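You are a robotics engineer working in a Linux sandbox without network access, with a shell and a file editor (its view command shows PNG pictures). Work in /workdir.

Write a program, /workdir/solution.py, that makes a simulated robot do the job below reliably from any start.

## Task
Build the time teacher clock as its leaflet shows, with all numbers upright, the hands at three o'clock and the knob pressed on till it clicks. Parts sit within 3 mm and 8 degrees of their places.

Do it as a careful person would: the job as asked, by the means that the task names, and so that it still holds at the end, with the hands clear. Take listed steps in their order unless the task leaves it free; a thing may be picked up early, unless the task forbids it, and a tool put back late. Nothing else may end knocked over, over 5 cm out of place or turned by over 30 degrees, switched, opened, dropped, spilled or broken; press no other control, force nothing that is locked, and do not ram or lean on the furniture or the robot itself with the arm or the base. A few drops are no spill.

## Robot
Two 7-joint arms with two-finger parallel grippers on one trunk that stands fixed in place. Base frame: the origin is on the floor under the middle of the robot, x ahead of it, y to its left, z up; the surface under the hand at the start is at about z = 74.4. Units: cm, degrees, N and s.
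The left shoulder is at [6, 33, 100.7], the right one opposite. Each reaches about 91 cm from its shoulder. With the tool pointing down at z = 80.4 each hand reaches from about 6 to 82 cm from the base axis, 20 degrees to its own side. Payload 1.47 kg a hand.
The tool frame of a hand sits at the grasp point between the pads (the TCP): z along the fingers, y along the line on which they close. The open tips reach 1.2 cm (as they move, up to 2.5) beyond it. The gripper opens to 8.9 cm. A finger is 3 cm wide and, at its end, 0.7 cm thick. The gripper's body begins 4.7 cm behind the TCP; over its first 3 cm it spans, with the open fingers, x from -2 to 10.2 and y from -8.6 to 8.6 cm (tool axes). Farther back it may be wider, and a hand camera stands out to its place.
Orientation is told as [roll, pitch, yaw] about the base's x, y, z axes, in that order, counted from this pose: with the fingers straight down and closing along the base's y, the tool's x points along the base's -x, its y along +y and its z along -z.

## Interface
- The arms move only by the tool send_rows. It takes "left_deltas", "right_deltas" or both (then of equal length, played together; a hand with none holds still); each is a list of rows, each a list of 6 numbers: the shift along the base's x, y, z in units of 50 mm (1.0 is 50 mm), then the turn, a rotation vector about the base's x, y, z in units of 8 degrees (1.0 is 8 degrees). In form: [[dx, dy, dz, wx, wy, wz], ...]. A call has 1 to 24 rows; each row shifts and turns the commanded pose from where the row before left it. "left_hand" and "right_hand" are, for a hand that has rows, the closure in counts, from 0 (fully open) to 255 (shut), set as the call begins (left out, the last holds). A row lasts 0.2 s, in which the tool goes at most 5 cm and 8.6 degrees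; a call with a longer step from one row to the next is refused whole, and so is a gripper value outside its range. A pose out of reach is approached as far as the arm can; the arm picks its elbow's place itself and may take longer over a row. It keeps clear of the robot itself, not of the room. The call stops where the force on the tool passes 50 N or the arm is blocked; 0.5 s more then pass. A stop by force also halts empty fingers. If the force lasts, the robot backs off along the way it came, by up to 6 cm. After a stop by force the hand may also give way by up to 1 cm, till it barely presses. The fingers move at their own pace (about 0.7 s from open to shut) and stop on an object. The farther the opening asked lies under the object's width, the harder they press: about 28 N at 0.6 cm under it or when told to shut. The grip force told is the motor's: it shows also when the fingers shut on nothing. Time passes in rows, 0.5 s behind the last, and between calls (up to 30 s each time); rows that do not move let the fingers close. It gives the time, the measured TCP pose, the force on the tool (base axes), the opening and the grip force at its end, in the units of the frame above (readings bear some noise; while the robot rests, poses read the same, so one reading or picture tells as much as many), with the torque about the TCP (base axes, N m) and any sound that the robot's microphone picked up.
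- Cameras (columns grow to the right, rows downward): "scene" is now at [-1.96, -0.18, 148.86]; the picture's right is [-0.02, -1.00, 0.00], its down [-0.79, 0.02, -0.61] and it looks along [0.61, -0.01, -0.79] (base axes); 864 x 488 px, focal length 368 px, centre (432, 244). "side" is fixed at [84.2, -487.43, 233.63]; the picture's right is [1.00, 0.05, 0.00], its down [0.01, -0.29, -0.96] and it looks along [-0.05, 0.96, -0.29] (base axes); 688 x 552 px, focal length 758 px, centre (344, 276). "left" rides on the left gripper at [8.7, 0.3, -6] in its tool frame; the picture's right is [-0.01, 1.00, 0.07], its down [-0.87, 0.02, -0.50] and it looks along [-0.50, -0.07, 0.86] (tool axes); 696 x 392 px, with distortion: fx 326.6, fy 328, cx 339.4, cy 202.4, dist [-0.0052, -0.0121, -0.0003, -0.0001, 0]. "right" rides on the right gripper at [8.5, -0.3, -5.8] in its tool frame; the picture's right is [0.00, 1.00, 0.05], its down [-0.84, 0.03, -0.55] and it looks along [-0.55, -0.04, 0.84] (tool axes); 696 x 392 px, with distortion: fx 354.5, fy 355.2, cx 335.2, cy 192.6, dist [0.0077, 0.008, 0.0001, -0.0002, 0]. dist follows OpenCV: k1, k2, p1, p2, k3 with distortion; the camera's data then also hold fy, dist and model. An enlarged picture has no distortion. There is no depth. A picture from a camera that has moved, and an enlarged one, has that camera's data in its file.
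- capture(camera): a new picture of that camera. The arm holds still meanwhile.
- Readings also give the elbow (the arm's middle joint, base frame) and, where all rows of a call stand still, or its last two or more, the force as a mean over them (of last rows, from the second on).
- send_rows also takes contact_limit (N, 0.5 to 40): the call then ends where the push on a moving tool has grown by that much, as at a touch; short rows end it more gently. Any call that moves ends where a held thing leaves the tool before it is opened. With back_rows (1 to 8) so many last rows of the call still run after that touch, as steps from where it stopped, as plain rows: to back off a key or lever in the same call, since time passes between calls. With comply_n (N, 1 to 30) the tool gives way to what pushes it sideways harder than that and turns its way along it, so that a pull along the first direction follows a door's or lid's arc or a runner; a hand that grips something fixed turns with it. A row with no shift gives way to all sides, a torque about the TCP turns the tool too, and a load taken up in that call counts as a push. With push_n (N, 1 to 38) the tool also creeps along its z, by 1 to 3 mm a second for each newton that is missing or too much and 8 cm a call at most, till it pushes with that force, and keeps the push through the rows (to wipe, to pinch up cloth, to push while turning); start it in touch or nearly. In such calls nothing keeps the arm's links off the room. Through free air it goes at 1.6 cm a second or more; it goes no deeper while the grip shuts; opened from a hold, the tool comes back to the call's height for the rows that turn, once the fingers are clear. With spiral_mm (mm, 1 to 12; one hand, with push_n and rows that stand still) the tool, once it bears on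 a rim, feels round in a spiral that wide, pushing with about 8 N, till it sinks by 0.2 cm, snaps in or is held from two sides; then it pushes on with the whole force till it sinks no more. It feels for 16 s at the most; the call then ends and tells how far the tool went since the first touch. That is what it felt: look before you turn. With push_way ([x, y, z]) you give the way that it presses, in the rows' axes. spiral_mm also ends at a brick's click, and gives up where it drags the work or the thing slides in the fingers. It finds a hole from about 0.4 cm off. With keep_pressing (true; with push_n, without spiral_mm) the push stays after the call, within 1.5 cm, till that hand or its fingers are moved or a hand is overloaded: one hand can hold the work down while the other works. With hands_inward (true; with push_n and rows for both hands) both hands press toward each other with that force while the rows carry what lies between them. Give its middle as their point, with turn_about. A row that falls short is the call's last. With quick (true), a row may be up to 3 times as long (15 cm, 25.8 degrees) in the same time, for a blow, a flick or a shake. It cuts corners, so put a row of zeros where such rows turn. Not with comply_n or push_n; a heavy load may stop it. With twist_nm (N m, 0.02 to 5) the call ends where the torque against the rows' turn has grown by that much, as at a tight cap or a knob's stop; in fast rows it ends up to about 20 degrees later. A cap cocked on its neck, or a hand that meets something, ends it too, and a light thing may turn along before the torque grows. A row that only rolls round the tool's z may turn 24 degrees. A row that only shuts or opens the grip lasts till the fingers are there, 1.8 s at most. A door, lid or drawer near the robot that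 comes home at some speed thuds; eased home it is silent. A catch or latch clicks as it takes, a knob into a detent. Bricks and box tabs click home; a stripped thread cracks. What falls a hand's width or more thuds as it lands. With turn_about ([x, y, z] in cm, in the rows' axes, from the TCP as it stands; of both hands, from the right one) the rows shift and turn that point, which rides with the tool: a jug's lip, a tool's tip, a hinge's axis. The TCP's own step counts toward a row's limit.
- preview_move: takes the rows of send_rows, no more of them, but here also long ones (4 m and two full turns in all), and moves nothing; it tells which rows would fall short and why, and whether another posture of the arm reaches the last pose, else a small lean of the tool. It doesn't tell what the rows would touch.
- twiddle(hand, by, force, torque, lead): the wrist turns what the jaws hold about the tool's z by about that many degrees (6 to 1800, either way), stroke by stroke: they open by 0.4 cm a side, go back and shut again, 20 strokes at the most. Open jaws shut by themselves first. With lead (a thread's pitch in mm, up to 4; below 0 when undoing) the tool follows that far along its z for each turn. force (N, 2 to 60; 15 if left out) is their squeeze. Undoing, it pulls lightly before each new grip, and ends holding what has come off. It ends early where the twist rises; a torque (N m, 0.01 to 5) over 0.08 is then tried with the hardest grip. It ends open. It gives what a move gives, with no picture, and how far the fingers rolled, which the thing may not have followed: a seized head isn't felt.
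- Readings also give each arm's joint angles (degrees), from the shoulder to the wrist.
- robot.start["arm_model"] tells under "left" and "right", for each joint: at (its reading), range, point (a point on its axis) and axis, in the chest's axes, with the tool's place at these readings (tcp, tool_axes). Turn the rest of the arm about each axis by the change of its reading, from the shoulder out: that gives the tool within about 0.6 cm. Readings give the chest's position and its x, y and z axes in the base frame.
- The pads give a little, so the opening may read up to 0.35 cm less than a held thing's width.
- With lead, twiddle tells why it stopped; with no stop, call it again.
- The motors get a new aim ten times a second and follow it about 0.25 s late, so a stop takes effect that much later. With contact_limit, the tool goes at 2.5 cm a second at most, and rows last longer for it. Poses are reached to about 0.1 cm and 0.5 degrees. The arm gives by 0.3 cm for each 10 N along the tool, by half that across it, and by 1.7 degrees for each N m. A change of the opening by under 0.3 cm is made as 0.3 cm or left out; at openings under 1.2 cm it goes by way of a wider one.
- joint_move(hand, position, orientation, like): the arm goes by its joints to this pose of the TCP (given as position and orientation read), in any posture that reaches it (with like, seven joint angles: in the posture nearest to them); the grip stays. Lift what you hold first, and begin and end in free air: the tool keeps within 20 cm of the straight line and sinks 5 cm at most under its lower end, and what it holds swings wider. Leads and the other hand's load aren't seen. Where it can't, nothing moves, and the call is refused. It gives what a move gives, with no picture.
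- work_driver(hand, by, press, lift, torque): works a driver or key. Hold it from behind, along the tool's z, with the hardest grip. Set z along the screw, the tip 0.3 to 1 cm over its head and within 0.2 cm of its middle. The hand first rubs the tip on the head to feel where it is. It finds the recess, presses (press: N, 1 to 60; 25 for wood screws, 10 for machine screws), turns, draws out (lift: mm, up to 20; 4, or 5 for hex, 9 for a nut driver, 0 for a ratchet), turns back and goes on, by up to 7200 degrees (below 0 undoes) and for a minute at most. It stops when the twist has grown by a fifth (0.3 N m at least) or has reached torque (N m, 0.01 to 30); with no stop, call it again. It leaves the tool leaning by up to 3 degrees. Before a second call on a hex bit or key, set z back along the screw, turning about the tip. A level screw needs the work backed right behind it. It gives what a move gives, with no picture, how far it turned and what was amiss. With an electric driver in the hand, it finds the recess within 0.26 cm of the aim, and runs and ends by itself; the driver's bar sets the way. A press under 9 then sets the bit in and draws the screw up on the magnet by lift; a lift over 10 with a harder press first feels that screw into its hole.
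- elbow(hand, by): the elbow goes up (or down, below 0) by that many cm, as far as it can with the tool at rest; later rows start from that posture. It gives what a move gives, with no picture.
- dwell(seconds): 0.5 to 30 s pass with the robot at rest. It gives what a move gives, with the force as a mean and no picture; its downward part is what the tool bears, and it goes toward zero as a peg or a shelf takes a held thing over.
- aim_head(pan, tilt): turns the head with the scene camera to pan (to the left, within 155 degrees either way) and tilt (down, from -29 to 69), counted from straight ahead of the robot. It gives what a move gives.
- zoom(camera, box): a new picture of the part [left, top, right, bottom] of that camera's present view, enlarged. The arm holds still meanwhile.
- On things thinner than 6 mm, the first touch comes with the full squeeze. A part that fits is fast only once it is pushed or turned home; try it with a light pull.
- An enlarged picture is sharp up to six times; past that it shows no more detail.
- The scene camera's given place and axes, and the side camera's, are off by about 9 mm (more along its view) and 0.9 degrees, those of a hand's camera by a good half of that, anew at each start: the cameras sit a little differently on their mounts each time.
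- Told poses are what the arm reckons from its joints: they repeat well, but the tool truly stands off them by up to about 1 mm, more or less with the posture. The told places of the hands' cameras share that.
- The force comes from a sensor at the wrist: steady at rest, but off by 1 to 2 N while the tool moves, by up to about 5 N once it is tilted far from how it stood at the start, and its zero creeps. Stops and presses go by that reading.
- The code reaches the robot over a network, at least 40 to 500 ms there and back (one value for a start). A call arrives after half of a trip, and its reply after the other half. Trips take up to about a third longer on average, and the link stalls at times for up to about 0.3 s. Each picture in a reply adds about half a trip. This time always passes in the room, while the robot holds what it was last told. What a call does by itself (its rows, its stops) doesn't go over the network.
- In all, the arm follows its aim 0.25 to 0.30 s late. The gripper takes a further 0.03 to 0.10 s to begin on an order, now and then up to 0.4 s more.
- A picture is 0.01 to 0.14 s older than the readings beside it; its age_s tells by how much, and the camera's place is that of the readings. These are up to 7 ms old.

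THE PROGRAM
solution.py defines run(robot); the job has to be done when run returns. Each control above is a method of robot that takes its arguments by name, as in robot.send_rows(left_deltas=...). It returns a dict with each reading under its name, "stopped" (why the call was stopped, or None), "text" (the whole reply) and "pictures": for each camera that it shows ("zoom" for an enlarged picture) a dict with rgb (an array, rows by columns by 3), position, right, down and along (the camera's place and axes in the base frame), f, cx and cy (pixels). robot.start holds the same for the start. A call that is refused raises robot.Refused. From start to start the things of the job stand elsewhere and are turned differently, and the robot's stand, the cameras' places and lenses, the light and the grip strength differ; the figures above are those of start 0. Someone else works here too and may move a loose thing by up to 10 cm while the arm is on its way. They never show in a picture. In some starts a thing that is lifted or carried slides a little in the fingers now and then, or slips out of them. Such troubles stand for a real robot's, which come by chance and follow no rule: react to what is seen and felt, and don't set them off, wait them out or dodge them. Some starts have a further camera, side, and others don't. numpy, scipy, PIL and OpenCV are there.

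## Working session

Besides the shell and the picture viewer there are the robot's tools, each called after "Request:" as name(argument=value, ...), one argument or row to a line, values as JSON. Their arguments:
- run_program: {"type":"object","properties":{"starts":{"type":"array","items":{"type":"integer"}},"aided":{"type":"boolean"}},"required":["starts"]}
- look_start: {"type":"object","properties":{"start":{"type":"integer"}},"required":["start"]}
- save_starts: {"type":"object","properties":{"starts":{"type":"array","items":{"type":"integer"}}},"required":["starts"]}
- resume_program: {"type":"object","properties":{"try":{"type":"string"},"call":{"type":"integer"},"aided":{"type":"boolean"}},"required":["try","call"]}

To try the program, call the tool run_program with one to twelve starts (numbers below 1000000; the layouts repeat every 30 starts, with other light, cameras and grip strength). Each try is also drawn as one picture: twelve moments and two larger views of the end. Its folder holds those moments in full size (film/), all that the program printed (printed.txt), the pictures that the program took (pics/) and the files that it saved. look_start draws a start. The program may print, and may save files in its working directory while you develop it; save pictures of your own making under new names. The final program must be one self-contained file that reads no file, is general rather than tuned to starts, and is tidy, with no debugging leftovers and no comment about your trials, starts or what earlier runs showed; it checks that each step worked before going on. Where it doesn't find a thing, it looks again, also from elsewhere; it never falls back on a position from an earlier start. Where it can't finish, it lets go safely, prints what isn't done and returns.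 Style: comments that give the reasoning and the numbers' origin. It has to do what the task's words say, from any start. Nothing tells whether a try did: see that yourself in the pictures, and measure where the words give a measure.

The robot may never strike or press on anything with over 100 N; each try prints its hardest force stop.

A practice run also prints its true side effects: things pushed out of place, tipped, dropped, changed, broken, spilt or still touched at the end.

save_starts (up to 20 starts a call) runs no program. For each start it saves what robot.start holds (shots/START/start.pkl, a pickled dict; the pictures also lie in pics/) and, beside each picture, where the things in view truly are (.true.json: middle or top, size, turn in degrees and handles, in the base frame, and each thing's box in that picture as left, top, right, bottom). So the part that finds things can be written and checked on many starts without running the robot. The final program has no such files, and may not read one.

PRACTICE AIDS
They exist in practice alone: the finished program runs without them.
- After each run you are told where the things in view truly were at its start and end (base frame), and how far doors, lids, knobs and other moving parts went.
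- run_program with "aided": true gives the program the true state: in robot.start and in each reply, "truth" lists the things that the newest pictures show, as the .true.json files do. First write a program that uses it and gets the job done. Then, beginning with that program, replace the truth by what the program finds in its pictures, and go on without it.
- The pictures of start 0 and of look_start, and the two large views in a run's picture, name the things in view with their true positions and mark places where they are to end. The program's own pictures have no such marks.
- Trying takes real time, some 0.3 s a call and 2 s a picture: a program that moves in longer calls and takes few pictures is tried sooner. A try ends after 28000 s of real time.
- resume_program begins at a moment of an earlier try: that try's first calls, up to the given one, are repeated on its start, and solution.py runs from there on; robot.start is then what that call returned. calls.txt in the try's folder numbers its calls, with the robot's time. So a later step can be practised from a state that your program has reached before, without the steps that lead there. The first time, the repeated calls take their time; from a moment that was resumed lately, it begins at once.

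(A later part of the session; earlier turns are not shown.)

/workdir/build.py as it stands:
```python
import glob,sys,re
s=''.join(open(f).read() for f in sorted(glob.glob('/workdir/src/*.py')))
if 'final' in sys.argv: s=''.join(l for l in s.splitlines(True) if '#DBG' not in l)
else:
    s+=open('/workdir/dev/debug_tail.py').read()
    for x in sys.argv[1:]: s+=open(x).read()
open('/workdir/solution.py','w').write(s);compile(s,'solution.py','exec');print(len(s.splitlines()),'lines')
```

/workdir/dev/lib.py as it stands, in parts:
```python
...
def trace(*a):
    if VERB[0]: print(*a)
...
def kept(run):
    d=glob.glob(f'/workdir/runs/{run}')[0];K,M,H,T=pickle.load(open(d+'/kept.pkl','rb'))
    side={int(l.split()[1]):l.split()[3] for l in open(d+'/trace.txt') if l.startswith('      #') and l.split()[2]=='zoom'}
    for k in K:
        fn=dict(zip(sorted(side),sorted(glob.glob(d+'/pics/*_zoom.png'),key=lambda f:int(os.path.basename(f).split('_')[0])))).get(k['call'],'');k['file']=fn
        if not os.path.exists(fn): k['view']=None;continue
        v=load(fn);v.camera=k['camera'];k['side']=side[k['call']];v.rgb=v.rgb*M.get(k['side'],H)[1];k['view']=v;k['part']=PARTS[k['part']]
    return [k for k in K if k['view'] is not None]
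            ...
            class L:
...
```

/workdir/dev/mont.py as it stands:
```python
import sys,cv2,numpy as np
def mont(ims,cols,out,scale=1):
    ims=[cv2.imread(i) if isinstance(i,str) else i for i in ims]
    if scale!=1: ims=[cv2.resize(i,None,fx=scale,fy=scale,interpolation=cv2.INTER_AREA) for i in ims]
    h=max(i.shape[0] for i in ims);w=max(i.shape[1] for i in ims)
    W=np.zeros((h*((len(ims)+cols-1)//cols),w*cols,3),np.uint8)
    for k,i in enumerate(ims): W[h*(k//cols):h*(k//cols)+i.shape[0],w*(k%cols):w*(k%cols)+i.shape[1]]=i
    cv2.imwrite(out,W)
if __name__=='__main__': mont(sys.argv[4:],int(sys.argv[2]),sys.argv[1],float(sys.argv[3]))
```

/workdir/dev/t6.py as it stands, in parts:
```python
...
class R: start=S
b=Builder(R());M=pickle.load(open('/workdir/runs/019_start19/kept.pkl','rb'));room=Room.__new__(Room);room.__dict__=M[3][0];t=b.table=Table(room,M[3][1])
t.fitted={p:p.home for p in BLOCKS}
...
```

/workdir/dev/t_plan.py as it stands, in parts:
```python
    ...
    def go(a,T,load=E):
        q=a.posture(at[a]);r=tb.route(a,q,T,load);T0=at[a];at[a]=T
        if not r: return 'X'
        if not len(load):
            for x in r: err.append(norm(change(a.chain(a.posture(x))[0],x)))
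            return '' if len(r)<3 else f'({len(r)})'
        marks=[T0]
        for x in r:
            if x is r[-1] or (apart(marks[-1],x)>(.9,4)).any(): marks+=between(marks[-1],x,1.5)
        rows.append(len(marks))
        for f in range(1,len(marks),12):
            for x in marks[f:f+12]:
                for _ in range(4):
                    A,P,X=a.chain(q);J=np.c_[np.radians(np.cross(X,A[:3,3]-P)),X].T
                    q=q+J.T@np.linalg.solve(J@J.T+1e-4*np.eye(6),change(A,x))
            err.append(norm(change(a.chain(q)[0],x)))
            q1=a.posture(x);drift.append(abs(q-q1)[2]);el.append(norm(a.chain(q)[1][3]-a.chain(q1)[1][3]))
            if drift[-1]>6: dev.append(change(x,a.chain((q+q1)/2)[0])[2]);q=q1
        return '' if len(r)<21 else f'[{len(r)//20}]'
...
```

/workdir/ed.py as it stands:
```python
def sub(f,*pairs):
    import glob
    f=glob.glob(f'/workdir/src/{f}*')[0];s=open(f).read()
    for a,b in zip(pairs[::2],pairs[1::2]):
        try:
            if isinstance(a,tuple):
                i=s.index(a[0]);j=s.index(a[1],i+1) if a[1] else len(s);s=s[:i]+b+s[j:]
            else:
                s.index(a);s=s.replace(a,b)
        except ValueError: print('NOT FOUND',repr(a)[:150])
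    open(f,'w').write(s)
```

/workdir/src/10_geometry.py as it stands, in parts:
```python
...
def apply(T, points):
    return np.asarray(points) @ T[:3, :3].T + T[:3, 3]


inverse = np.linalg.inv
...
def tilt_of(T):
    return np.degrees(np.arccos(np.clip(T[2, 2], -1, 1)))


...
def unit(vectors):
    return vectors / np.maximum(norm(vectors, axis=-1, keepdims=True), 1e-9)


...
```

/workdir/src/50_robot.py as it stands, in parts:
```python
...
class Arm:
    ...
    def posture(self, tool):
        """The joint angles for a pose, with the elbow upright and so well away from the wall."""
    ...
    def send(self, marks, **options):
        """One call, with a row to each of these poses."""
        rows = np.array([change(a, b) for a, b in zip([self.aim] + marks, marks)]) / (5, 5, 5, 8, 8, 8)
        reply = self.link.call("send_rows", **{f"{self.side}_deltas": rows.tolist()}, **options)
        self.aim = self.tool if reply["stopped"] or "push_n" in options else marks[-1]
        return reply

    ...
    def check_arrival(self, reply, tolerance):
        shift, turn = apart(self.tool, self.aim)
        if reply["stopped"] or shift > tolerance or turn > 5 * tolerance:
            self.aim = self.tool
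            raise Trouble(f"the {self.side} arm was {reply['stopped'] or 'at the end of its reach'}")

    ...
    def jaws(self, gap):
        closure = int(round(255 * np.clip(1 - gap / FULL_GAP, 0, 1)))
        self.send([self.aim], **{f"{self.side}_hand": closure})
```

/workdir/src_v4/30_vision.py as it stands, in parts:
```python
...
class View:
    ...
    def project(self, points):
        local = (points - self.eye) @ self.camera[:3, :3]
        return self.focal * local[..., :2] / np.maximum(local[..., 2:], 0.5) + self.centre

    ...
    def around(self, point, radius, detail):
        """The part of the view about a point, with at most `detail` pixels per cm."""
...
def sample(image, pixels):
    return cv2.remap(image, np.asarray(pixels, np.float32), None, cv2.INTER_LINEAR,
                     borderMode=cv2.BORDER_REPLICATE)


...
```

```bash
cd /workdir; cat > /tmp/e.py <<'EOF'
from ed import sub
sub('70',
'''        if not hold.exact:
            arm.jaws(arm.gap - 0.8)
''','',
'''        arm.jaws(hold.width - (0.8 if hold.exact else 1.8))    # 0.6 under gives the full force
''','''        arm.jaws(hold.width - 0.8)              # 0.6 cm under its width gives the full force
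        if not hold.exact and arm.gap < hold.width - 0.3:
            arm.jaws(hold.width - 1.8)          # it has turned a narrower side to the jaws
''')
sub('50',
'''range(1, len(marks), 12):
            self.check_arrival(self.send(marks[first:first + 12]), 1.0)
            if abs(self.joints - self.posture(self.aim))[2] > 6: ''','''range(1, len(marks), 8):
            self.check_arrival(self.send(marks[first:first + 8]), 1.0)
            if abs(self.joints - self.posture(self.aim))[2] > 5: ''')
EOF
PYTHONPATH=. python3 /tmp/e.py; python3 build.py; sed -i 's/len(marks),12/len(marks),8/; s/f:f+12/f:f+8/; s/drift\[-1\]>6/drift[-1]>5/' dev/t_plan.py; cd dev; python3 t_plan.py 2 8 15 0 | cut -c1-200
```

```text
2016 lines
8 3s l0>r30 r15>l0 r-15 l45(3) 0.01 lean0 7 drift 21 3.7 dz -0.68 0 jumps 46 rows 598
15 4s r30R>r0 l15[2] r0[2] 0.02 lean0 13 drift 19 4.9 dz -0.64 0 jumps 42 rows 567
0 3s r15(3) 0.02 lean0 9 drift 17 3.1 dz -0.35 0 jumps 45 rows 514
```

Request:
run_program(
  starts=[30,32,35,38,12,49],
  aided=false,
)

```text
start 30: the program ran to its end; ended at 646 s after 423 calls; force stops 0; side effects: none; picture: runs/022_start30/film.png
truly, at the start (base frame, cm): wooden clock face middle [61.7, -8.5, 77.0], turned 80.0 degrees; number one block middle [68.3, 6.2, 75.5], turned 156.0 degrees; number two block middle [68.6, 30.4, 75.5], turned -70.0 degrees; number three block middle [70.1, -28.7, 75.5], turned -147.0 degrees; number four block middle [63.9, -34.4, 75.5], turned -98.0 degrees; number five block middle [75.8, 22.0, 75.5], turned 53.0 degrees; number six block middle [78.4, -38.3, 75.5], turned 176.0 degrees; number seven block middle [60.6, -25.8, 75.5], turned 104.0 degrees; number eight block middle [76.5, 8.4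, 75.5], turned -48.0 degrees; number nine block middle [35.8, 18.0, 75.5], turned 19.0 degrees; number ten block middle [48.3, -29.3, 75.5], turned 160.0 degrees; number eleven block middle [78.2, -28.5, 75.5], turned 38.0 degrees; number twelve block middle [61.4, 30.2, 75.5], turned -6.0 degrees; short clock hand middle [59.2, -43.2, 74.9], turned 71.0 degrees; long clock hand middle [65.2, 16.9, 74.9], turned -104.0 degrees; centre knob middle [55.3, 6.1, 75.4], turned 26.0 degrees
truly, at the end (base frame, cm): wooden clock face middle [61.7, -8.5, 77.0], turned 80.0 degrees; number one block middle [54.1, -2.1, 76.7], turned 79.0 degrees; number two block middle [58.5, 0.6, 76.7], turned 80.0 degrees; number three block middle [63.4, 1.1, 76.7], turned 79.0 degrees; number four block middle [68.1, -1.1, 76.7], turned 80.0 degrees; number five block middle [71.1, -5.3, 76.7], turned 80.0 degrees; number six block middle [71.4, -10.3, 76.7], turned 79.0 degrees; number seven block middle [69.3, -14.9, 76.7], turned 80.0 degrees; number eight block middle [65.0, -17.7, 76.7], turned 79.0 degrees; number nine block middle [59.9, -18.2, 76.7], turned 80.0 degrees; number ten block middle [55.4, -15.9, 76.7], turned 80.0 degrees; number eleven block middle [52.5, -11.8, 76.7], turned 79.0 degrees; number twelve block middle [52.3, -6.8, 76.7], turned 80.0 degrees; short clock hand middle [62.0, -6.8, 76.9], turned -11.0 degrees; long clock hand middle [59.0, -8.1, 77.9], turned 81.0 degrees; centre knob middle [61.7, -8.5, 79.5], turned 58.0 degrees
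The clock is built: all parts are seen in their places and the knob has clicked.
cpu 21 calls 423

start 32: the program ran to its end; ended at 759 s after 526 calls; force stops 0; side effects: none; picture: runs/022_start32/film.png
truly, at the start (base frame, cm): wooden clock face middle [46.7, 2.3, 76.0], turned -3.0 degrees; number one block middle [52.6, -41.2, 74.5], turned 53.0 degrees; number two block middle [85.2, -31.2, 74.5], turned -141.0 degrees; number three block middle [57.6, 36.9, 74.5], turned 37.0 degrees; number four block middle [68.1, 3.9, 74.5], turned -89.0 degrees; number five block middle [60.6, 29.8, 74.5], turned 56.0 degrees; number six block middle [67.8, -5.3, 74.5], turned -28.0 degrees; number seven block middle [72.7, -23.4, 74.5], turned -86.0 degrees; number eight block middle [67.9, 34.1, 74.5], turned -117.0 degrees; number nine block middle [64.7, -38.3, 74.5], turned -57.0 degrees; number ten block middle [44.6, -21.0, 74.5], turned -123.0 degrees; number eleven block middle [74.7, -17.0, 74.5], turned -151.0 degrees; number twelve block middle [71.4, 15.6, 74.5], turned -102.0 degrees; short clock hand middle [51.5, -21.6, 73.9], turned 52.0 degrees; long clock hand middle [61.6, 22.0, 73.9], turned 37.0 degrees; centre knob middle [80.2, -0.8, 74.4], turned -138.0 degrees
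truly, at the end (base frame, cm): wooden clock face middle [46.7, 2.3, 76.0], turned -3.0 degrees; number one block middle [52.1, 10.8, 75.7], turned -3.0 degrees; number two block middle [55.5, 6.7, 75.7], turned -3.0 degrees; number three block middle [56.6, 2.0, 75.7], turned -3.0 degrees; number four block middle [55.0, -3.1, 75.7], turned -3.0 degrees; number five block middle [51.2, -6.4, 75.7], turned -2.0 degrees; number six block middle [46.3, -7.5, 75.7], turned -4.0 degrees; number seven block middle [41.4, -6.0, 75.7], turned -3.0 degrees; number eight block middle [38.1, -2.2, 75.7], turned -3.0 degrees; number nine block middle [36.9, 2.8, 75.7], turned -3.0 degrees; number ten block middle [38.6, 7.7, 75.7], turned -2.0 degrees; number eleven block middle [42.3, 11.0, 75.7], turned -3.0 degrees; number twelve block middle [47.3, 11.9, 75.7], turned -2.0 degrees; short clock hand middle [48.4, 2.2, 75.9], turned -93.0 degrees; long clock hand middle [46.9, 5.1, 76.9], turned -2.0 degrees; centre knob middle [46.7, 2.3, 78.4], turned 155.0 degrees
The clock is built: all parts are seen in their places and the knob has clicked.
cpu 26 calls 526

start 35: the program ran to its end; ended at 1571 s after 959 calls; force stops 0; side effects: none; picture: runs/022_start35/film.png
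truly, at the start (base frame, cm): wooden clock face middle [65.2, 10.5, 76.1], turned -94.0 degrees; number one block middle [37.9, -17.8, 74.6], turned 42.0 degrees; number two block middle [68.7, 53.5, 74.6], turned 106.0 degrees; number three block middle [41.1, 18.2, 74.6], turned -87.0 degrees; number four block middle [64.6, 27.0, 74.6], turned -174.0 degrees; number five block middle [42.2, -2.6, 74.6], turned 19.0 degrees; number six block middle [40.1, 22.9, 74.6], turned -61.0 degrees; number seven block middle [47.8, -8.4, 74.6], turned 151.0 degrees; number eight block middle [75.6, 26.5, 74.6], turned 55.0 degrees; number nine block middle [73.5, -14.5, 74.6], turned 62.0 degrees; number ten block middle [70.0, -7.0, 74.6], turned -48.0 degrees; number eleven block middle [55.3, -7.7, 74.6], turned -70.0 degrees; number twelve block middle [45.1, 4.1, 74.6], turned -163.0 degrees; short clock hand middle [65.4, -33.6, 74.0], turned -112.0 degrees; long clock hand middle [66.3, 44.7, 74.0], turned -138.0 degrees; centre knob middle [76.5, 36.0, 74.4], turned -127.0 degrees
truly, at the end (base frame, cm): wooden clock face middle [65.2, 10.5, 76.1], turned -94.0 degrees; number one block middle [73.6, 4.9, 75.8], turned -94.0 degrees; number two block middle [69.5, 1.6, 75.8], turned -94.0 degrees; number three block middle [64.7, 0.6, 75.8], turned -95.0 degrees; number four block middle [59.7, 2.3, 75.8], turned -94.0 degrees; number five block middle [56.5, 6.2, 75.8], turned -94.0 degrees; number six block middle [55.4, 11.2, 75.8], turned -94.0 degrees; number seven block middle [57.1, 16.0, 75.8], turned -94.0 degrees; number eight block middle [61.1, 19.3, 75.8], turned -94.0 degrees; number nine block middle [66.0, 20.3, 75.8], turned -94.0 degrees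; number ten block middle [70.8, 18.6, 75.8], turned -95.0 degrees; number eleven block middle [74.1, 14.7, 75.8], turned -94.0 degrees; number twelve block middle [74.9, 9.7, 75.8], turned -95.0 degrees; short clock hand middle [65.1, 8.8, 76.0], turned 175.0 degrees; long clock hand middle [68.0, 10.3, 76.9], turned -93.0 degrees; centre knob middle [65.2, 10.5, 78.5], turned 87.0 degrees
The clock is built: all parts are seen in their places and the knob has clicked.
cpu 114 calls 959

start 38: the program ran to its end; ended at 1046 s after 578 calls; force stops 0; side effects: none; picture: runs/022_start38/film.png
truly, at the start (base frame, cm): wooden clock face middle [68.7, 4.0, 77.3], turned -76.0 degrees; number one block middle [47.9, 12.5, 75.8], turned 165.0 degrees; number two block middle [59.9, 30.9, 75.8], turned 117.0 degrees; number three block middle [49.2, 16.8, 75.8], turned 170.0 degrees; number four block middle [76.8, -18.7, 75.8], turned -1.0 degrees; number five block middle [55.4, -35.1, 75.8], turned -91.0 degrees; number six block middle [51.1, 36.6, 75.8], turned -132.0 degrees; number seven block middle [90.9, 20.2, 75.8], turned 125.0 degrees; number eight block middle [79.4, -28.8, 75.8], turned -19.0 degrees; number nine block middle [56.8, -14.9, 75.8], turned -50.0 degrees; number ten block middle [60.8, 46.2, 75.8], turned -4.0 degrees; number eleven block middle [83.0, 32.7, 75.8], turned -170.0 degrees; number twelve block middle [45.5, -13.8, 75.8], turned -47.0 degrees; short clock hand middle [64.4, -31.0, 75.2], turned 118.0 degrees; long clock hand middle [74.4, 31.2, 75.2], turned -141.0 degrees; centre knob middle [71.7, -15.4, 75.7], turned 163.0 degrees
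truly, at the end (base frame, cm): wooden clock face middle [68.6, 3.8, 77.3], turned -76.0 degrees; number one block middle [78.2, 1.3, 77.0], turned -76.0 degrees; number two block middle [75.5, -3.2, 77.0], turned -75.0 degrees; number three block middle [71.1, -5.6, 77.0], turned -77.0 degrees; number four block middle [65.9, -5.5, 77.0], turned -76.0 degrees; number five block middle [61.5, -3.0, 77.0], turned -75.0 degrees; number six block middle [59.1, 1.4, 77.0], turned -76.0 degrees; number seven block middle [59.2, 6.4, 77.0], turned -76.0 degrees; number eight block middle [61.7, 10.8, 77.0], turned -75.0 degrees; number nine block middle [66.2, 13.4, 77.0], turned -76.0 degrees; number ten block middle [71.3, 13.3, 77.0], turned -75.0 degrees; number eleven block middle [75.6, 10.7, 77.0], turned -76.0 degrees; number twelve block middle [77.9, 6.2, 77.0], turned -76.0 degrees; short clock hand middle [69.0, 2.1, 77.2], turned -167.0 degrees; long clock hand middle [71.3, 4.6, 78.2], turned -75.0 degrees; centre knob middle [68.6, 3.8, 79.7], turned -145.0 degrees
The clock is built: all parts are seen in their places and the knob has clicked.
cpu 34 calls 578

start 12: the program ran to its end; ended at 694 s after 425 calls; force stops 0; side effects: none; picture: runs/022_start12/film.png
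truly, at the start (base frame, cm): wooden clock face middle [60.9, -1.2, 75.9], turned -90.0 degrees; number one block middle [68.5, -27.9, 74.4], turned 38.0 degrees; number two block middle [44.5, -23.9, 74.4], turned 40.0 degrees; number three block middle [42.8, 1.9, 74.4], turned -39.0 degrees; number four block middle [43.9, -42.3, 74.4], turned 140.0 degrees; number five block middle [47.5, 21.2, 74.4], turned 28.0 degrees; number six block middle [41.2, -28.1, 74.4], turned 159.0 degrees; number seven block middle [62.8, -27.5, 74.4], turned -34.0 degrees; number eight block middle [61.1, 26.7, 74.4], turned -16.0 degrees; number nine block middle [38.2, 16.3, 74.4], turned 110.0 degrees; number ten block middle [62.7, 38.1, 74.4], turned -33.0 degrees; number eleven block middle [73.3, 33.9, 74.4], turned 176.0 degrees; number twelve block middle [58.1, -25.1, 74.4], turned 161.0 degrees; short clock hand middle [54.1, 22.2, 73.8], turned 146.0 degrees; long clock hand middle [58.7, -49.1, 73.8], turned 29.0 degrees; centre knob middle [75.1, 26.0, 74.2], turned -133.0 degrees
truly, at the end (base frame, cm): wooden clock face middle [61.0, -1.2, 75.9], turned -91.0 degrees; number one block middle [69.7, -6.1, 75.6], turned -91.0 degrees; number two block middle [65.8, -9.7, 75.6], turned -91.0 degrees; number three block middle [61.0, -10.9, 75.6], turned -91.0 degrees; number four block middle [56.0, -9.6, 75.6], turned -91.0 degrees; number five block middle [52.5, -5.9, 75.6], turned -90.0 degrees; number six block middle [51.2, -1.1, 75.6], turned -91.0 degrees; number seven block middle [52.5, 3.9, 75.6], turned -91.0 degrees; number eight block middle [56.1, 7.4, 75.6], turned -90.0 degrees; number nine block middle [61.1, 8.7, 75.6], turned -91.0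 degrees; number ten block middle [66.0, 7.2, 75.6], turned -91.0 degrees; number eleven block middle [69.6, 3.7, 75.6], turned -91.0 degrees; number twelve block middle [70.5, -1.3, 75.6], turned -91.0 degrees; short clock hand middle [61.0, -2.9, 75.8], turned 179.0 degrees; long clock hand middle [63.7, -1.2, 76.8], turned -91.0 degrees; centre knob middle [61.0, -1.2, 78.3], turned 129.0 degrees
The clock is built: all parts are seen in their places and the knob has clicked.
cpu 23 calls 425

start 49: the program ran to its end; ended at 686 s after 432 calls; force stops 0; side effects: none; picture: runs/022_start49/film.png
truly, at the start (base frame, cm): wooden clock face middle [66.2, 4.5, 77.3], turned 78.0 degrees; number one block middle [42.4, -5.1, 75.8], turned 51.0 degrees; number two block middle [76.5, -26.6, 75.8], turned -80.0 degrees; number three block middle [70.1, -27.6, 75.8], turned 3.0 degrees; number four block middle [48.4, -16.5, 75.8], turned 1.0 degrees; number five block middle [66.7, 41.2, 75.8], turned -120.0 degrees; number six block middle [72.4, -17.4, 75.8], turned 98.0 degrees; number seven block middle [54.3, 32.5, 75.8], turned -176.0 degrees; number eight block middle [70.6, 36.6, 75.8], turned 125.0 degrees; number nine block middle [53.0, 26.6, 75.8], turned -6.0 degrees; number ten block middle [47.5, -37.2, 75.8], turned 139.0 degrees; number eleven block middle [75.7, 28.8, 75.8], turned -16.0 degrees; number twelve block middle [46.0, 34.3, 75.8], turned 38.0 degrees; short clock hand middle [57.3, -14.6, 75.2], turned 11.0 degrees; long clock hand middle [40.9, 14.1, 75.2], turned 61.0 degrees; centre knob middle [65.0, -39.9, 75.6], turned 54.0 degrees
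truly, at the end (base frame, cm): wooden clock face middle [66.2, 4.5, 77.3], turned 78.0 degrees; number one block middle [58.7, 11.2, 77.0], turned 78.0 degrees; number two block middle [63.3, 13.9, 77.0], turned 78.0 degrees; number three block middle [68.2, 14.1, 77.0], turned 77.0 degrees; number four block middle [72.8, 11.7, 77.0], turned 78.0 degrees; number five block middle [75.6, 7.5, 77.0], turned 77.0 degrees; number six block middle [75.8, 2.4, 77.0], turned 77.0 degrees; number seven block middle [73.5, -2.2, 77.0], turned 78.0 degrees; number eight block middle [69.2, -4.9, 77.0], turned 77.0 degrees; number nine block middle [64.2, -5.1, 77.0], turned 78.0 degrees; number ten block middle [59.6, -2.8, 77.0], turned 78.0 degrees; number eleven block middle [56.9, 1.5, 77.0], turned 78.0 degrees; number twelve block middle [56.8, 6.4, 77.0], turned 78.0 degrees; short clock hand middle [66.6, 6.1, 77.2], turned -12.0 degrees; long clock hand middle [63.5, 5.0, 78.2], turned 79.0 degrees; centre knob middle [66.2, 4.5, 79.7], turned 101.0 degrees
The clock is built: all parts are seen in their places and the knob has clicked.
cpu 23 calls 432
```

```bash
cd /workdir; python3 dev/sum.py '022*' | cut -c1-150; cd dev; python3 drops.py '022*'
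```

```text
== 022_start12
#107 3: grip 2.39 3.17 .1
#111 3: look .73 [-6.21 4.5 -16.12]
#216 7: jaws .82 [-. .01 -.35 -. -. -.]
#262 9: jaws .81 [-. .01 -.19 -.01 -.01 .]
#264 9: sunk [.02 -.03 .47 -.01 .09 -.32] -.1
#265 9: rubbed [.06 .02 -.09 .1 .19 -.12] [-3.2, 1.1, 4.5]
#273 10: look .61 [.06 -.04 .72]
#288 10: sunk [.01 -.04 .51 -.1 -.1 -.16] .4
#289 10: rubbed [.03 -.02 -.07 -.1 -.4 -.16] [-1.3, .4, 4.4]
#409 centr: jaws .48 [-. . -.15 -. . .]
#418 centr: knob [.03 .01 .11 . .1 -.1]
#420 centr: press 20 [.18 -.08 . -.6 -.3 -.1] [-4.2, 2.2, 18.5] snap
#425 centr: confirm long hand .53 [-.13 .02 -.75]
== 022_start30
#171 5: jaws .8 [-. -.01 -.21 -. -. -.]
#407 centr: jaws .53 [-. -. -.12 . . .]
#416 centr: knob [.03 -.03 .16 -.1 -.1 -.1]
#418 centr: press 20 [.03 -.06 .03 -.3 -.5 .3] [-5.1, 3.9, 18.6] snap
#423 centr: confirm long hand .85 [.27 -.09 .85]
== 022_start32
#76 1: jaws .76 [-.21 -.01 -.03 . -2.12 -.01]
#142 3: jaws .77 [. -.02 .46 .01 . -.]
#144 3: sunk [.11 .08 .41 -. -.01 .21] .3
#145 3: rubbed [.12 .08 .41 -.09 -.06 .21] [-.1, 3.1, 5.6]
#286 8: jaws .64 [-. .01 -.27 -. -.01 .]
#288 8: sunk [.01 .01 .73 .31 .09 -.02] .1
#289 8: rubbed [-.02 -.04 .09 .31 .19 -.12] [-2.1, 2.5, 3.8]
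#298 9: look .85 [-5.4 -1.96 -.25]
#306 9: TROUBLE the right arm was stopped in row 2 (right hand): the held thing left the tool; the commanded pose is now the measured one
#502 centr: knob [.04 -.03 .12 .3 -.1 -.1]
#503 centr: press 12 [.04 -.07 .02 .2 -.2 -.1] [-3.3, 1.4, 10.9] snap
#509 centr: confirm short hand .34 [2.04 .25 83.62]
== 022_start35
#168 5: sunk [.03 -.07 .53 . .01 -.16] -.3
#169 5: rubbed [.13 -.02 -.06 .04 -.21 -.06] [-2.3, 3.0, 5.7]
#279 9: sunk [-. .01 .49 .19 -.02 .18] .3
#280 9: rubbed [.05 -. -.09 .19 -.02 .08] [-4.2, 1.1, 5.8]
#343 12: sunk [-.01 -.04 .43 .04 .27 -.07] .3
#344 12: rubbed [.01 -.04 -.1 -.12 .16 .03] [-3.3, 1.4, 5.5]
#387 long : TROUBLE the left arm was stopped in row 6 (left hand): the held thing left the tool; the commanded pose is now the measured one
#420 long : face 11 [.08 -.1 .01 -.14]
#420 long : examine long hand [66.9 36.8 74.] .82 (([66.97, 36.67, 74.47]), 172, 47)
#420 long : plan left lean 57 cost .3 [49. 36.] ('RESCUE', 'long hand', 66)
#428 long : grip 2.24 2.47 17.9
#455 long : face 12 [-.03 .1 .02 -.02]
#455 long : confirm long hand .22 [-3.48 .2 119.32]
#455 long : examine long hand [49. 36. 79.3] .88 (([51.96, 35.69, 74.57]), 173, -121)
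#471 long : examine long hand [52. 35.7 74.1] .78 (([51.93, 35.68, 74.54]), 173, -122)
#471 long : plan left lean 57 cost .05 [49. 36.] ('RESCUE', 'long hand', 71)
#479 long : grip 2.2 2.49 18.2
#508 long : confirm long hand .21 [-3.37 -.46 119.55]
#508 long : examine long hand [49. 36. 79.7] .89 (([52.72, 36.02, 73.53]), 8, 65)
#524 long : face 13 [-.01 .12 .01 .2]
#524 long : examine long hand [52.7 36. 74.] .86 (([52.62, 35.89, 74.47]), 169, -115)
#524 long : plan left lean 57 cost .06 [49. 36.] ('RESCUE', 'long hand', 72)
#533 long : grip 2.24 2.54 23.1
#563 long : examine long hand [49. 36. 79.8] .85 (([50.76, 32.43, 73.58]), 2, 39)
#579 long : examine long hand [50.8 32.4 74.1] .84 (([50.72, 32.42, 74.5]), 174, -140)
#579 long : plan left lean 57 cost .03 [49. 33.] ('RESCUE', 'long hand', 69)
#617 long : examine long hand [49. 33. 80.1] .85 (([53.65, 30.77, 74.6]), 90, -39)
#633 long : examine long hand [54. 31.2 74.6] .88 (([53.65, 30.79, 74.65]), 89, -24)
#633 long : plan left lean 0 cost .49 [52. 30.] ('RESCUE', 'long hand', 43)
#667 long : examine long hand [52. 30. 77.1] .9 (([52.01, 29.88, 74.61]), 88, -143)
#683 long : examine long hand [52.1 29.4 74.6] .89 (([52.01, 29.89, 74.64]), 89, -152)
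#683 long : plan left lean 45 cost .02 [52. 30.] ('RESCUE', 'long hand', 32)
#688 long : look .68 [-.06 -.04 -.21]
#692 long : grip .99 2.58 17.9
#726 long : examine long hand [52. 29.4 74.7] .8 (([51.9 , 30.22, 74.63]), 88, -84)
#726 long : TROUBLE the left arm was stopped in row 1 (left hand): the force on the tool changed by as much as was asked; the commanded pose now lies 
#742 long : survey long hand [78.6 2.6 73.5] -20 .35
#758 long : examine long hand [51.9 30. 75.5] .84 (([51.89, 30.23, 74.61]), 88, -87)
#758 long : plan left lean 30 cost .02 [52. 30.] ('RESCUE', 'long hand', 33)
#766 long : grip .99 2.58 18.4
#803 long : examine long hand [52.4 30. 74.6] .91 (([51.46, 30.34, 74.63]), 90, -48)
#803 long : TROUBLE the left arm was stopped in row 1 (left hand): the force on the tool changed by as much as was asked; the commanded pose now lies 
#835 long : examine long hand [52.3 30.9 74.] .92 (([51.49, 30.33, 74.66]), 89, -42)
#835 long : plan left lean 0 cost .47 [52. 30.] ('RESCUE', 'long hand', 43)
#868 long : examine long hand [52. 30. 77.] .85 (([51.72, 31.01, 74.43]), 176, 96)
#884 long : examine long hand [51.7 31. 73.9] .84 (([51.7 , 31. , 73.47]), 1, -84)
#900 long : jaws .73 [-. -. -.01 . .01 3.76]
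#926 centr: jaws .4 [-. -. -.16 -. . .]
#935 centr: knob [.04 .03 .03 .1 -.1 -.]
#937 centr: press 20 [.03 -.01 -.11 -.1 -.7 .] [-4.1, 4.2, 18.8] snap
#942 centr: confirm long hand .46 [-.17 .03 .95]
== 022_start38
#76 1: jaws .69 [. -.03 -.4 .01 . -.]
#104 2: jaws .85 [-.18 .01 -.73 -. 6.59 .]
#111 2: face 11 [-.01 -.01 -. -.05]
#128 2: confirm 2 .79 [.08 -.42 .3]
#128 2: examine 2 [75.5 -3.1 77.] .86 (([75.62, -3.51, 76.34]), 20, -75)
#128 2: plan left lean 30 cost .4 [52. -6.] ('RESCUE', '2', 5)
#136 2: grip 2.72 3.0 16.3
#163 2: examine 2 [52. -6. 76.] .89 (([52.07, -5.99, 74.74]), 1, -40)
#225 4: jaws .45 [-. . .08 . -.01 -.]
#277 7: plan left lean 45 cost .9 [64. 24.] ('RESCUE', '7', 0)
#318 7: face 10 [.09 -.02 .03 .13]
#318 7: examine 7 [64. 24. 75.9] .96 (([64.05, 23.99, 74.73]), 1, 26)
#340 7: sunk [-.04 -.05 .6 -.22 .05 -.26] -.2
#341 7: rubbed [.1 . .01 -.07 -.12 -.16] [-1.6, 2.4, 4.8]
#394 10: look .72 [.15 -.01 .3]
#554 centr: knob [.06 -.06 .14 -.05 .09 -.]
#556 centr: press 20 [.13 -.1 .02 -.32 -.65 -.] [-4.5, .9, 18.9] snap
#561 centr: confirm long hand .44 [-.11 -.06 1.46]
== 022_start49
#391 long : jaws .37 [. -. . . -. -.52]
#398 long : confirm long hand .53 [-.15 .06 1.51]
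#416 centr: jaws .37 [-. . -.11 -. -. .]
#426 centr: knob [.06 -.05 .16 .31 .06 .]
#427 centr: press 12 [.04 -.03 .02 .14 -.04 .] [-6.0, 1.7, 12.4] snap
022_start32 number 9  send from [ 59. -40.] at [ 59. -40.] dt 1.2 r_face 44 edge 22 -> (array([ 0., -0.]), 1, 'tilt', 0)
022_start35 long hand send from [66. 40.] at [67. 35.] dt 1.8 r_face 24 edge 15 -> (array([-0.,  2.]), 2, 'tilt', 172)
```

```bash
cd /workdir/dev; cat > t_tmp.py <<'EOF'
from lib import *
K=kept('022_start35')
ims=[]
ex=[k for k in K if k['tag']=='exam'];fd=[k for k in K if k['tag']=='found']
print([k['call'] for k in fd])
for f in fd:
    if f['call'] in (524,633,884):
        for k in [k for k in ex if f['call']-14<k['call']<=f['call']]:
            P=f['part'];c=apply(f['pose'],(0,2.6,.5));w=k['view'].around(c,3.5,1000);s=400/max(w.size)
            ims.append(cv2.resize(w.rgb,None,fx=s,fy=s,interpolation=cv2.INTER_CUBIC)[...,::-1].clip(0,255).astype(np.uint8))
print(len(ims))
import inspect;print(inspect.getsource(mont))
W=np.zeros((1200,1600,3),np.uint8)
for i,im in enumerate(ims[:12]): W[i//4*400:i//4*400+im.shape[0],i%4*400:i%4*400+im.shape[1]]=im[:400,:400]
cv2.imwrite('../pics/a.png',W)
EOF
python3 t_tmp.py
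```

```text
[420, 471, 524, 579, 633, 683, 726, 758, 803, 835, 884]
12
def mont(ims,cols,out,scale=1):
    ims=[cv2.imread(i) if isinstance(i,str) else i for i in ims]
    if scale!=1: ims=[cv2.resize(i,None,fx=scale,fy=scale,interpolation=cv2.INTER_AREA) for i in ims]
    h=max(i.shape[0] for i in ims);w=max(i.shape[1] for i in ims)
    W=np.zeros((h*((len(ims)+cols-1)//cols),w*cols,3),np.uint8)
    for k,i in enumerate(ims): W[h*(k//cols):h*(k//cols)+i.shape[0],w*(k%cols):w*(k%cols)+i.shape[1]]=i
    cv2.imwrite(out,W)
```

View /workdir/pics/a.png

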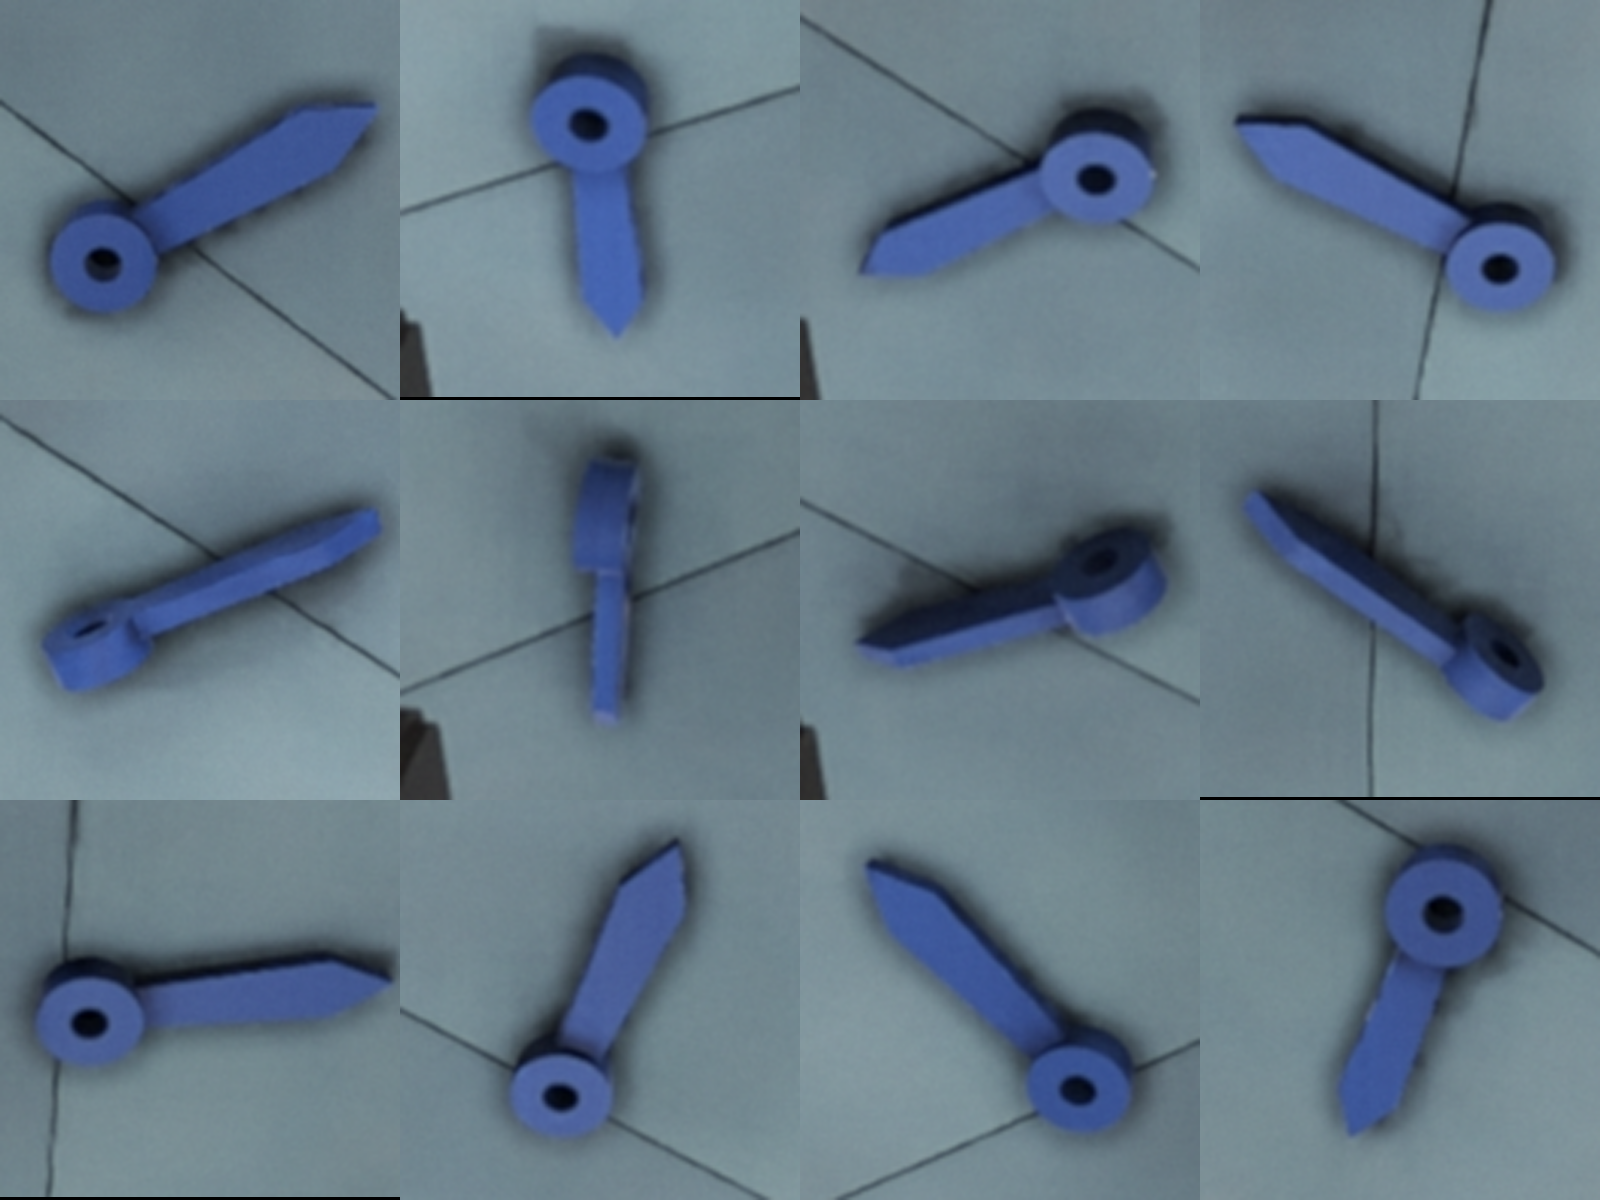

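```bash
cd /workdir/dev; cat x2.py | head -50; ls -d ../runs/020*; cat > t_tmp.py <<'EOF'
from lib import *
K=kept('022_start35')
ex=[k for k in K if k['tag']=='exam'];fd=[k for k in K if k['tag']=='found']
ims=[]
for f in fd:
    if 80<tilt_of(f['pose'])<100:
        for k in [k for k in ex if f['call']-14<k['call']<=f['call']]:
            v=k['view'];e=apply(inverse(f['pose']),v.eye)-(0,2,.5)
            if abs(unit(e)[2])<.13:
                print(f['call'],unit(e))
                sx=np.sign(e[0])
                y,z=np.meshgrid(np.arange(-1.6,7.2,.0125),np.arange(1.6,-.6,-.0125))
                g=np.dstack([0*y+sx*.65,y,z]);im=sample(v.rgb*1.5,v.project(apply(f['pose'],g)))[...,::-1].clip(0,255).astype(np.uint8).copy()
                for zz in (0,.5,1): im[int((1.6-zz)/.0125),::6]=(0,255,255)
                ims.append(im)
mont(ims,2,'../pics/a.png')
EOF
python3 t_tmp.py
```

```text
def _build(self):
    self.clear_away(); self.first_look(0); self.check_face(); self.survey()
    t=self.table
    def true(part):
        self.link.call("capture",camera="scene")
        return [(x['centre'],x['yaw'],x['tilt']) for x in self.link.readings['truth'] if x['name'].startswith(part.name[:4]) and 'hand' in x['name']]
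    for part in HANDS:
        for i in range(5):
            try:
                T=t.loose[part]
                if tilt_of(T)<20: t.loose[part]=T@pose((0,0,1),(0,180,0))
                move=t.plan(part,self.arms);hold=move.hold
                trace("XPLAN",part.name,round(tilt_of(T)),hold.arm.side,round(lean_of(t.loose[hold.part]@hold.grip)),round(lean_of(move.spot@hold.grip)),round(tilt_of(move.spot)))
                held=self.pick(hold)
                if held is not None: self.set_down(hold,held,move.spot)
                self.clear_away()
                trace("XSEEN",part in t.loose and (t.loose[part][:3,3].round(1),round(tilt_of(t.loose[part]))),true(part))
            except (Trouble,KeyError) as e:
                trace("XTROUBLE",repr(e));self.clear_away();self.survey()
Builder.build=_build
../runs/020_start36
../runs/020_start49
633 [-0.718 -0.69  -0.092]
683 [-0.875  0.477 -0.084]
683 [-0.836 -0.546  0.058]
803 [-0.696 -0.718 -0.016]
835 [-0.704 -0.71   0.025]
```

View /workdir/pics/a.png

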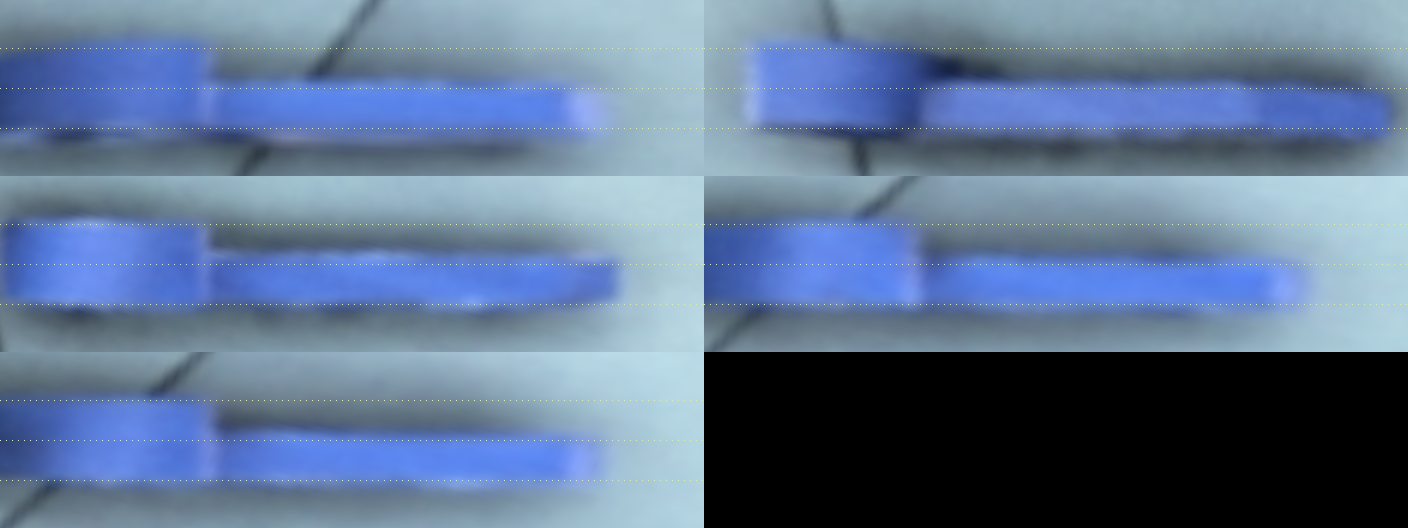

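```bash
cd /workdir/dev; cat > t_side.py <<'EOF'
from lib import *
def seam(v,T):
    up=apply(inverse(T),v.eye)[2]>0.5
    y,x=np.meshgrid(np.arange(.65,2.2,.05),np.linspace(-.25,.25,7))
    p=sample(v.rgb,v.project(apply(T,np.dstack([x,y,0*x+up])))).sum(2).mean(0)
    return 1-p[8:19].min()/p[:6].mean(),p
ims=[]
for run in ('020_start36','020_start49','022_start35','019_start19'):
    K=kept(run);L=open(f'../runs/{run}/trace.txt').read().split('\n')
    ex=[k for k in K if k['tag']=='exam'];fd=[k for k in K if k['tag']=='found' and k['part'].kind=='hand']
    for f in fd:
        i=next(i for i,l in enumerate(L) if l.startswith(f"      # {f['call']} "))
        tr=next((l.split(',')[-1] for l in L[i:i+12] if l.startswith('XSEEN')),'')
        V=[k['view'] for k in ex if f['call']-16<k['call']<=f['call']][-4:]
        if 60<tilt_of(f['pose'])<120: continue
        print(run,f['call'],f['part'].name[:4],round(tilt_of(f['pose'])),'true',tr,np.round([seam(v,f['pose'])[0] for v in V],2))
        v=max(V,key=lambda v:apply(inverse(f['pose']),v.eye)[1]);w=v.around(apply(f['pose'],(0,1.2,.5)),2,1000);im=cv2.resize(w.rgb,(150,150))[...,::-1].clip(0,255).astype(np.uint8).copy();cv2.putText(im,str(f['call']),(2,14),0,.5,(255,255,255));ims.append(im)
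mont(ims,9,'../pics/a.png')
o=[]
for d in sorted(glob.glob('../runs/01[89]*')+glob.glob('../runs/02[12]*')):
    for k in kept(d.split('/')[-1]):
        if k['tag']=='pick' and k['part'].kind=='hand' and tilt_of(k['pose'])<1: o.append(round(seam(k['view'],k['pose'])[0],2))
print(np.sort(o))
EOF
python3 t_side.py
```

```text
020_start36 84 shor 1 true  0)] [0.85 0.41 0.06 0.29]
020_start36 132 shor 179 true  180)] [0.04 0.02 0.04 0.01]
020_start36 182 shor 2 true  0)] [0.1  0.09 0.4  0.25]
020_start36 314 long 176 true  176)] [ 0.02  0.02 -0.02  0.05]
020_start36 362 long 0 true  0)] [0.36 0.13 0.12 0.71]
020_start36 411 long 176 true  176)] [0.01 0.01 0.01 0.01]
020_start36 459 long 176 true  176)] [0.02 0.02 0.01 0.05]
020_start36 507 long 0 true  0)] [0.59 0.12 0.13 0.31]
020_start49 139 shor 2 true  0)] [0.29 0.69 0.7  0.21]
020_start49 189 shor 179 true  180)] [0.03 0.03 0.03 0.02]
020_start49 238 shor 1 true  0)] [0.18 0.52 0.64 0.16]
020_start49 287 shor 179 true  180)] [0.02 0.03 0.   0.03]
020_start49 340 long 176 true  176)] [0.   0.   0.01 0.02]
020_start49 389 long 1 true  0)] [0.58 0.21 0.16 0.44]
020_start49 442 long 176 true  176)] [-0.02  0.03 -0.    0.01]
020_start49 538 shor 179 true  [0.03 0.01 0.03 0.02]
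022_start35 420 long 172 true  [0.26 0.57 0.31 0.2 ]
022_start35 471 long 173 true  [-0.02  0.    0.01  0.01]
022_start35 524 long 169 true  [0.38 0.09 0.15 0.36]
022_start35 579 long 174 true  [ 0.01  0.   -0.01  0.  ]
022_start35 884 long 1 true  [0.28 0.73 0.44 0.2 ]
019_start19 355 long 8 true  [0.54 0.21 0.23]
019_start19 412 long 176 true  [0.7  0.39 0.19]
019_start19 438 long 3 true  [0.04 0.05 0.02]
[0.04 0.12 0.13 0.13 0.14 0.15 0.16 0.16 0.16 0.17 0.17 0.17 0.17 0.18 0.18 0.18 0.19 0.19 0.2  0.2  0.2  0.21 0.22 0.26 0.27 0.31 0.34 0.38 0.39 0.42 0.42 0.43 0.46 0.46 0.47 0.48 0.5  0.5  0.51
 0.53 0.53 0.55 0.57 0.57 0.58 0.58 0.58 0.59 0.59 0.61 0.62 0.62 0.64 0.64 0.65 0.66 0.69 0.71 0.71 0.72 0.72 0.73 0.73 0.75 0.76 0.78 0.79 0.8  0.87 0.88]
```

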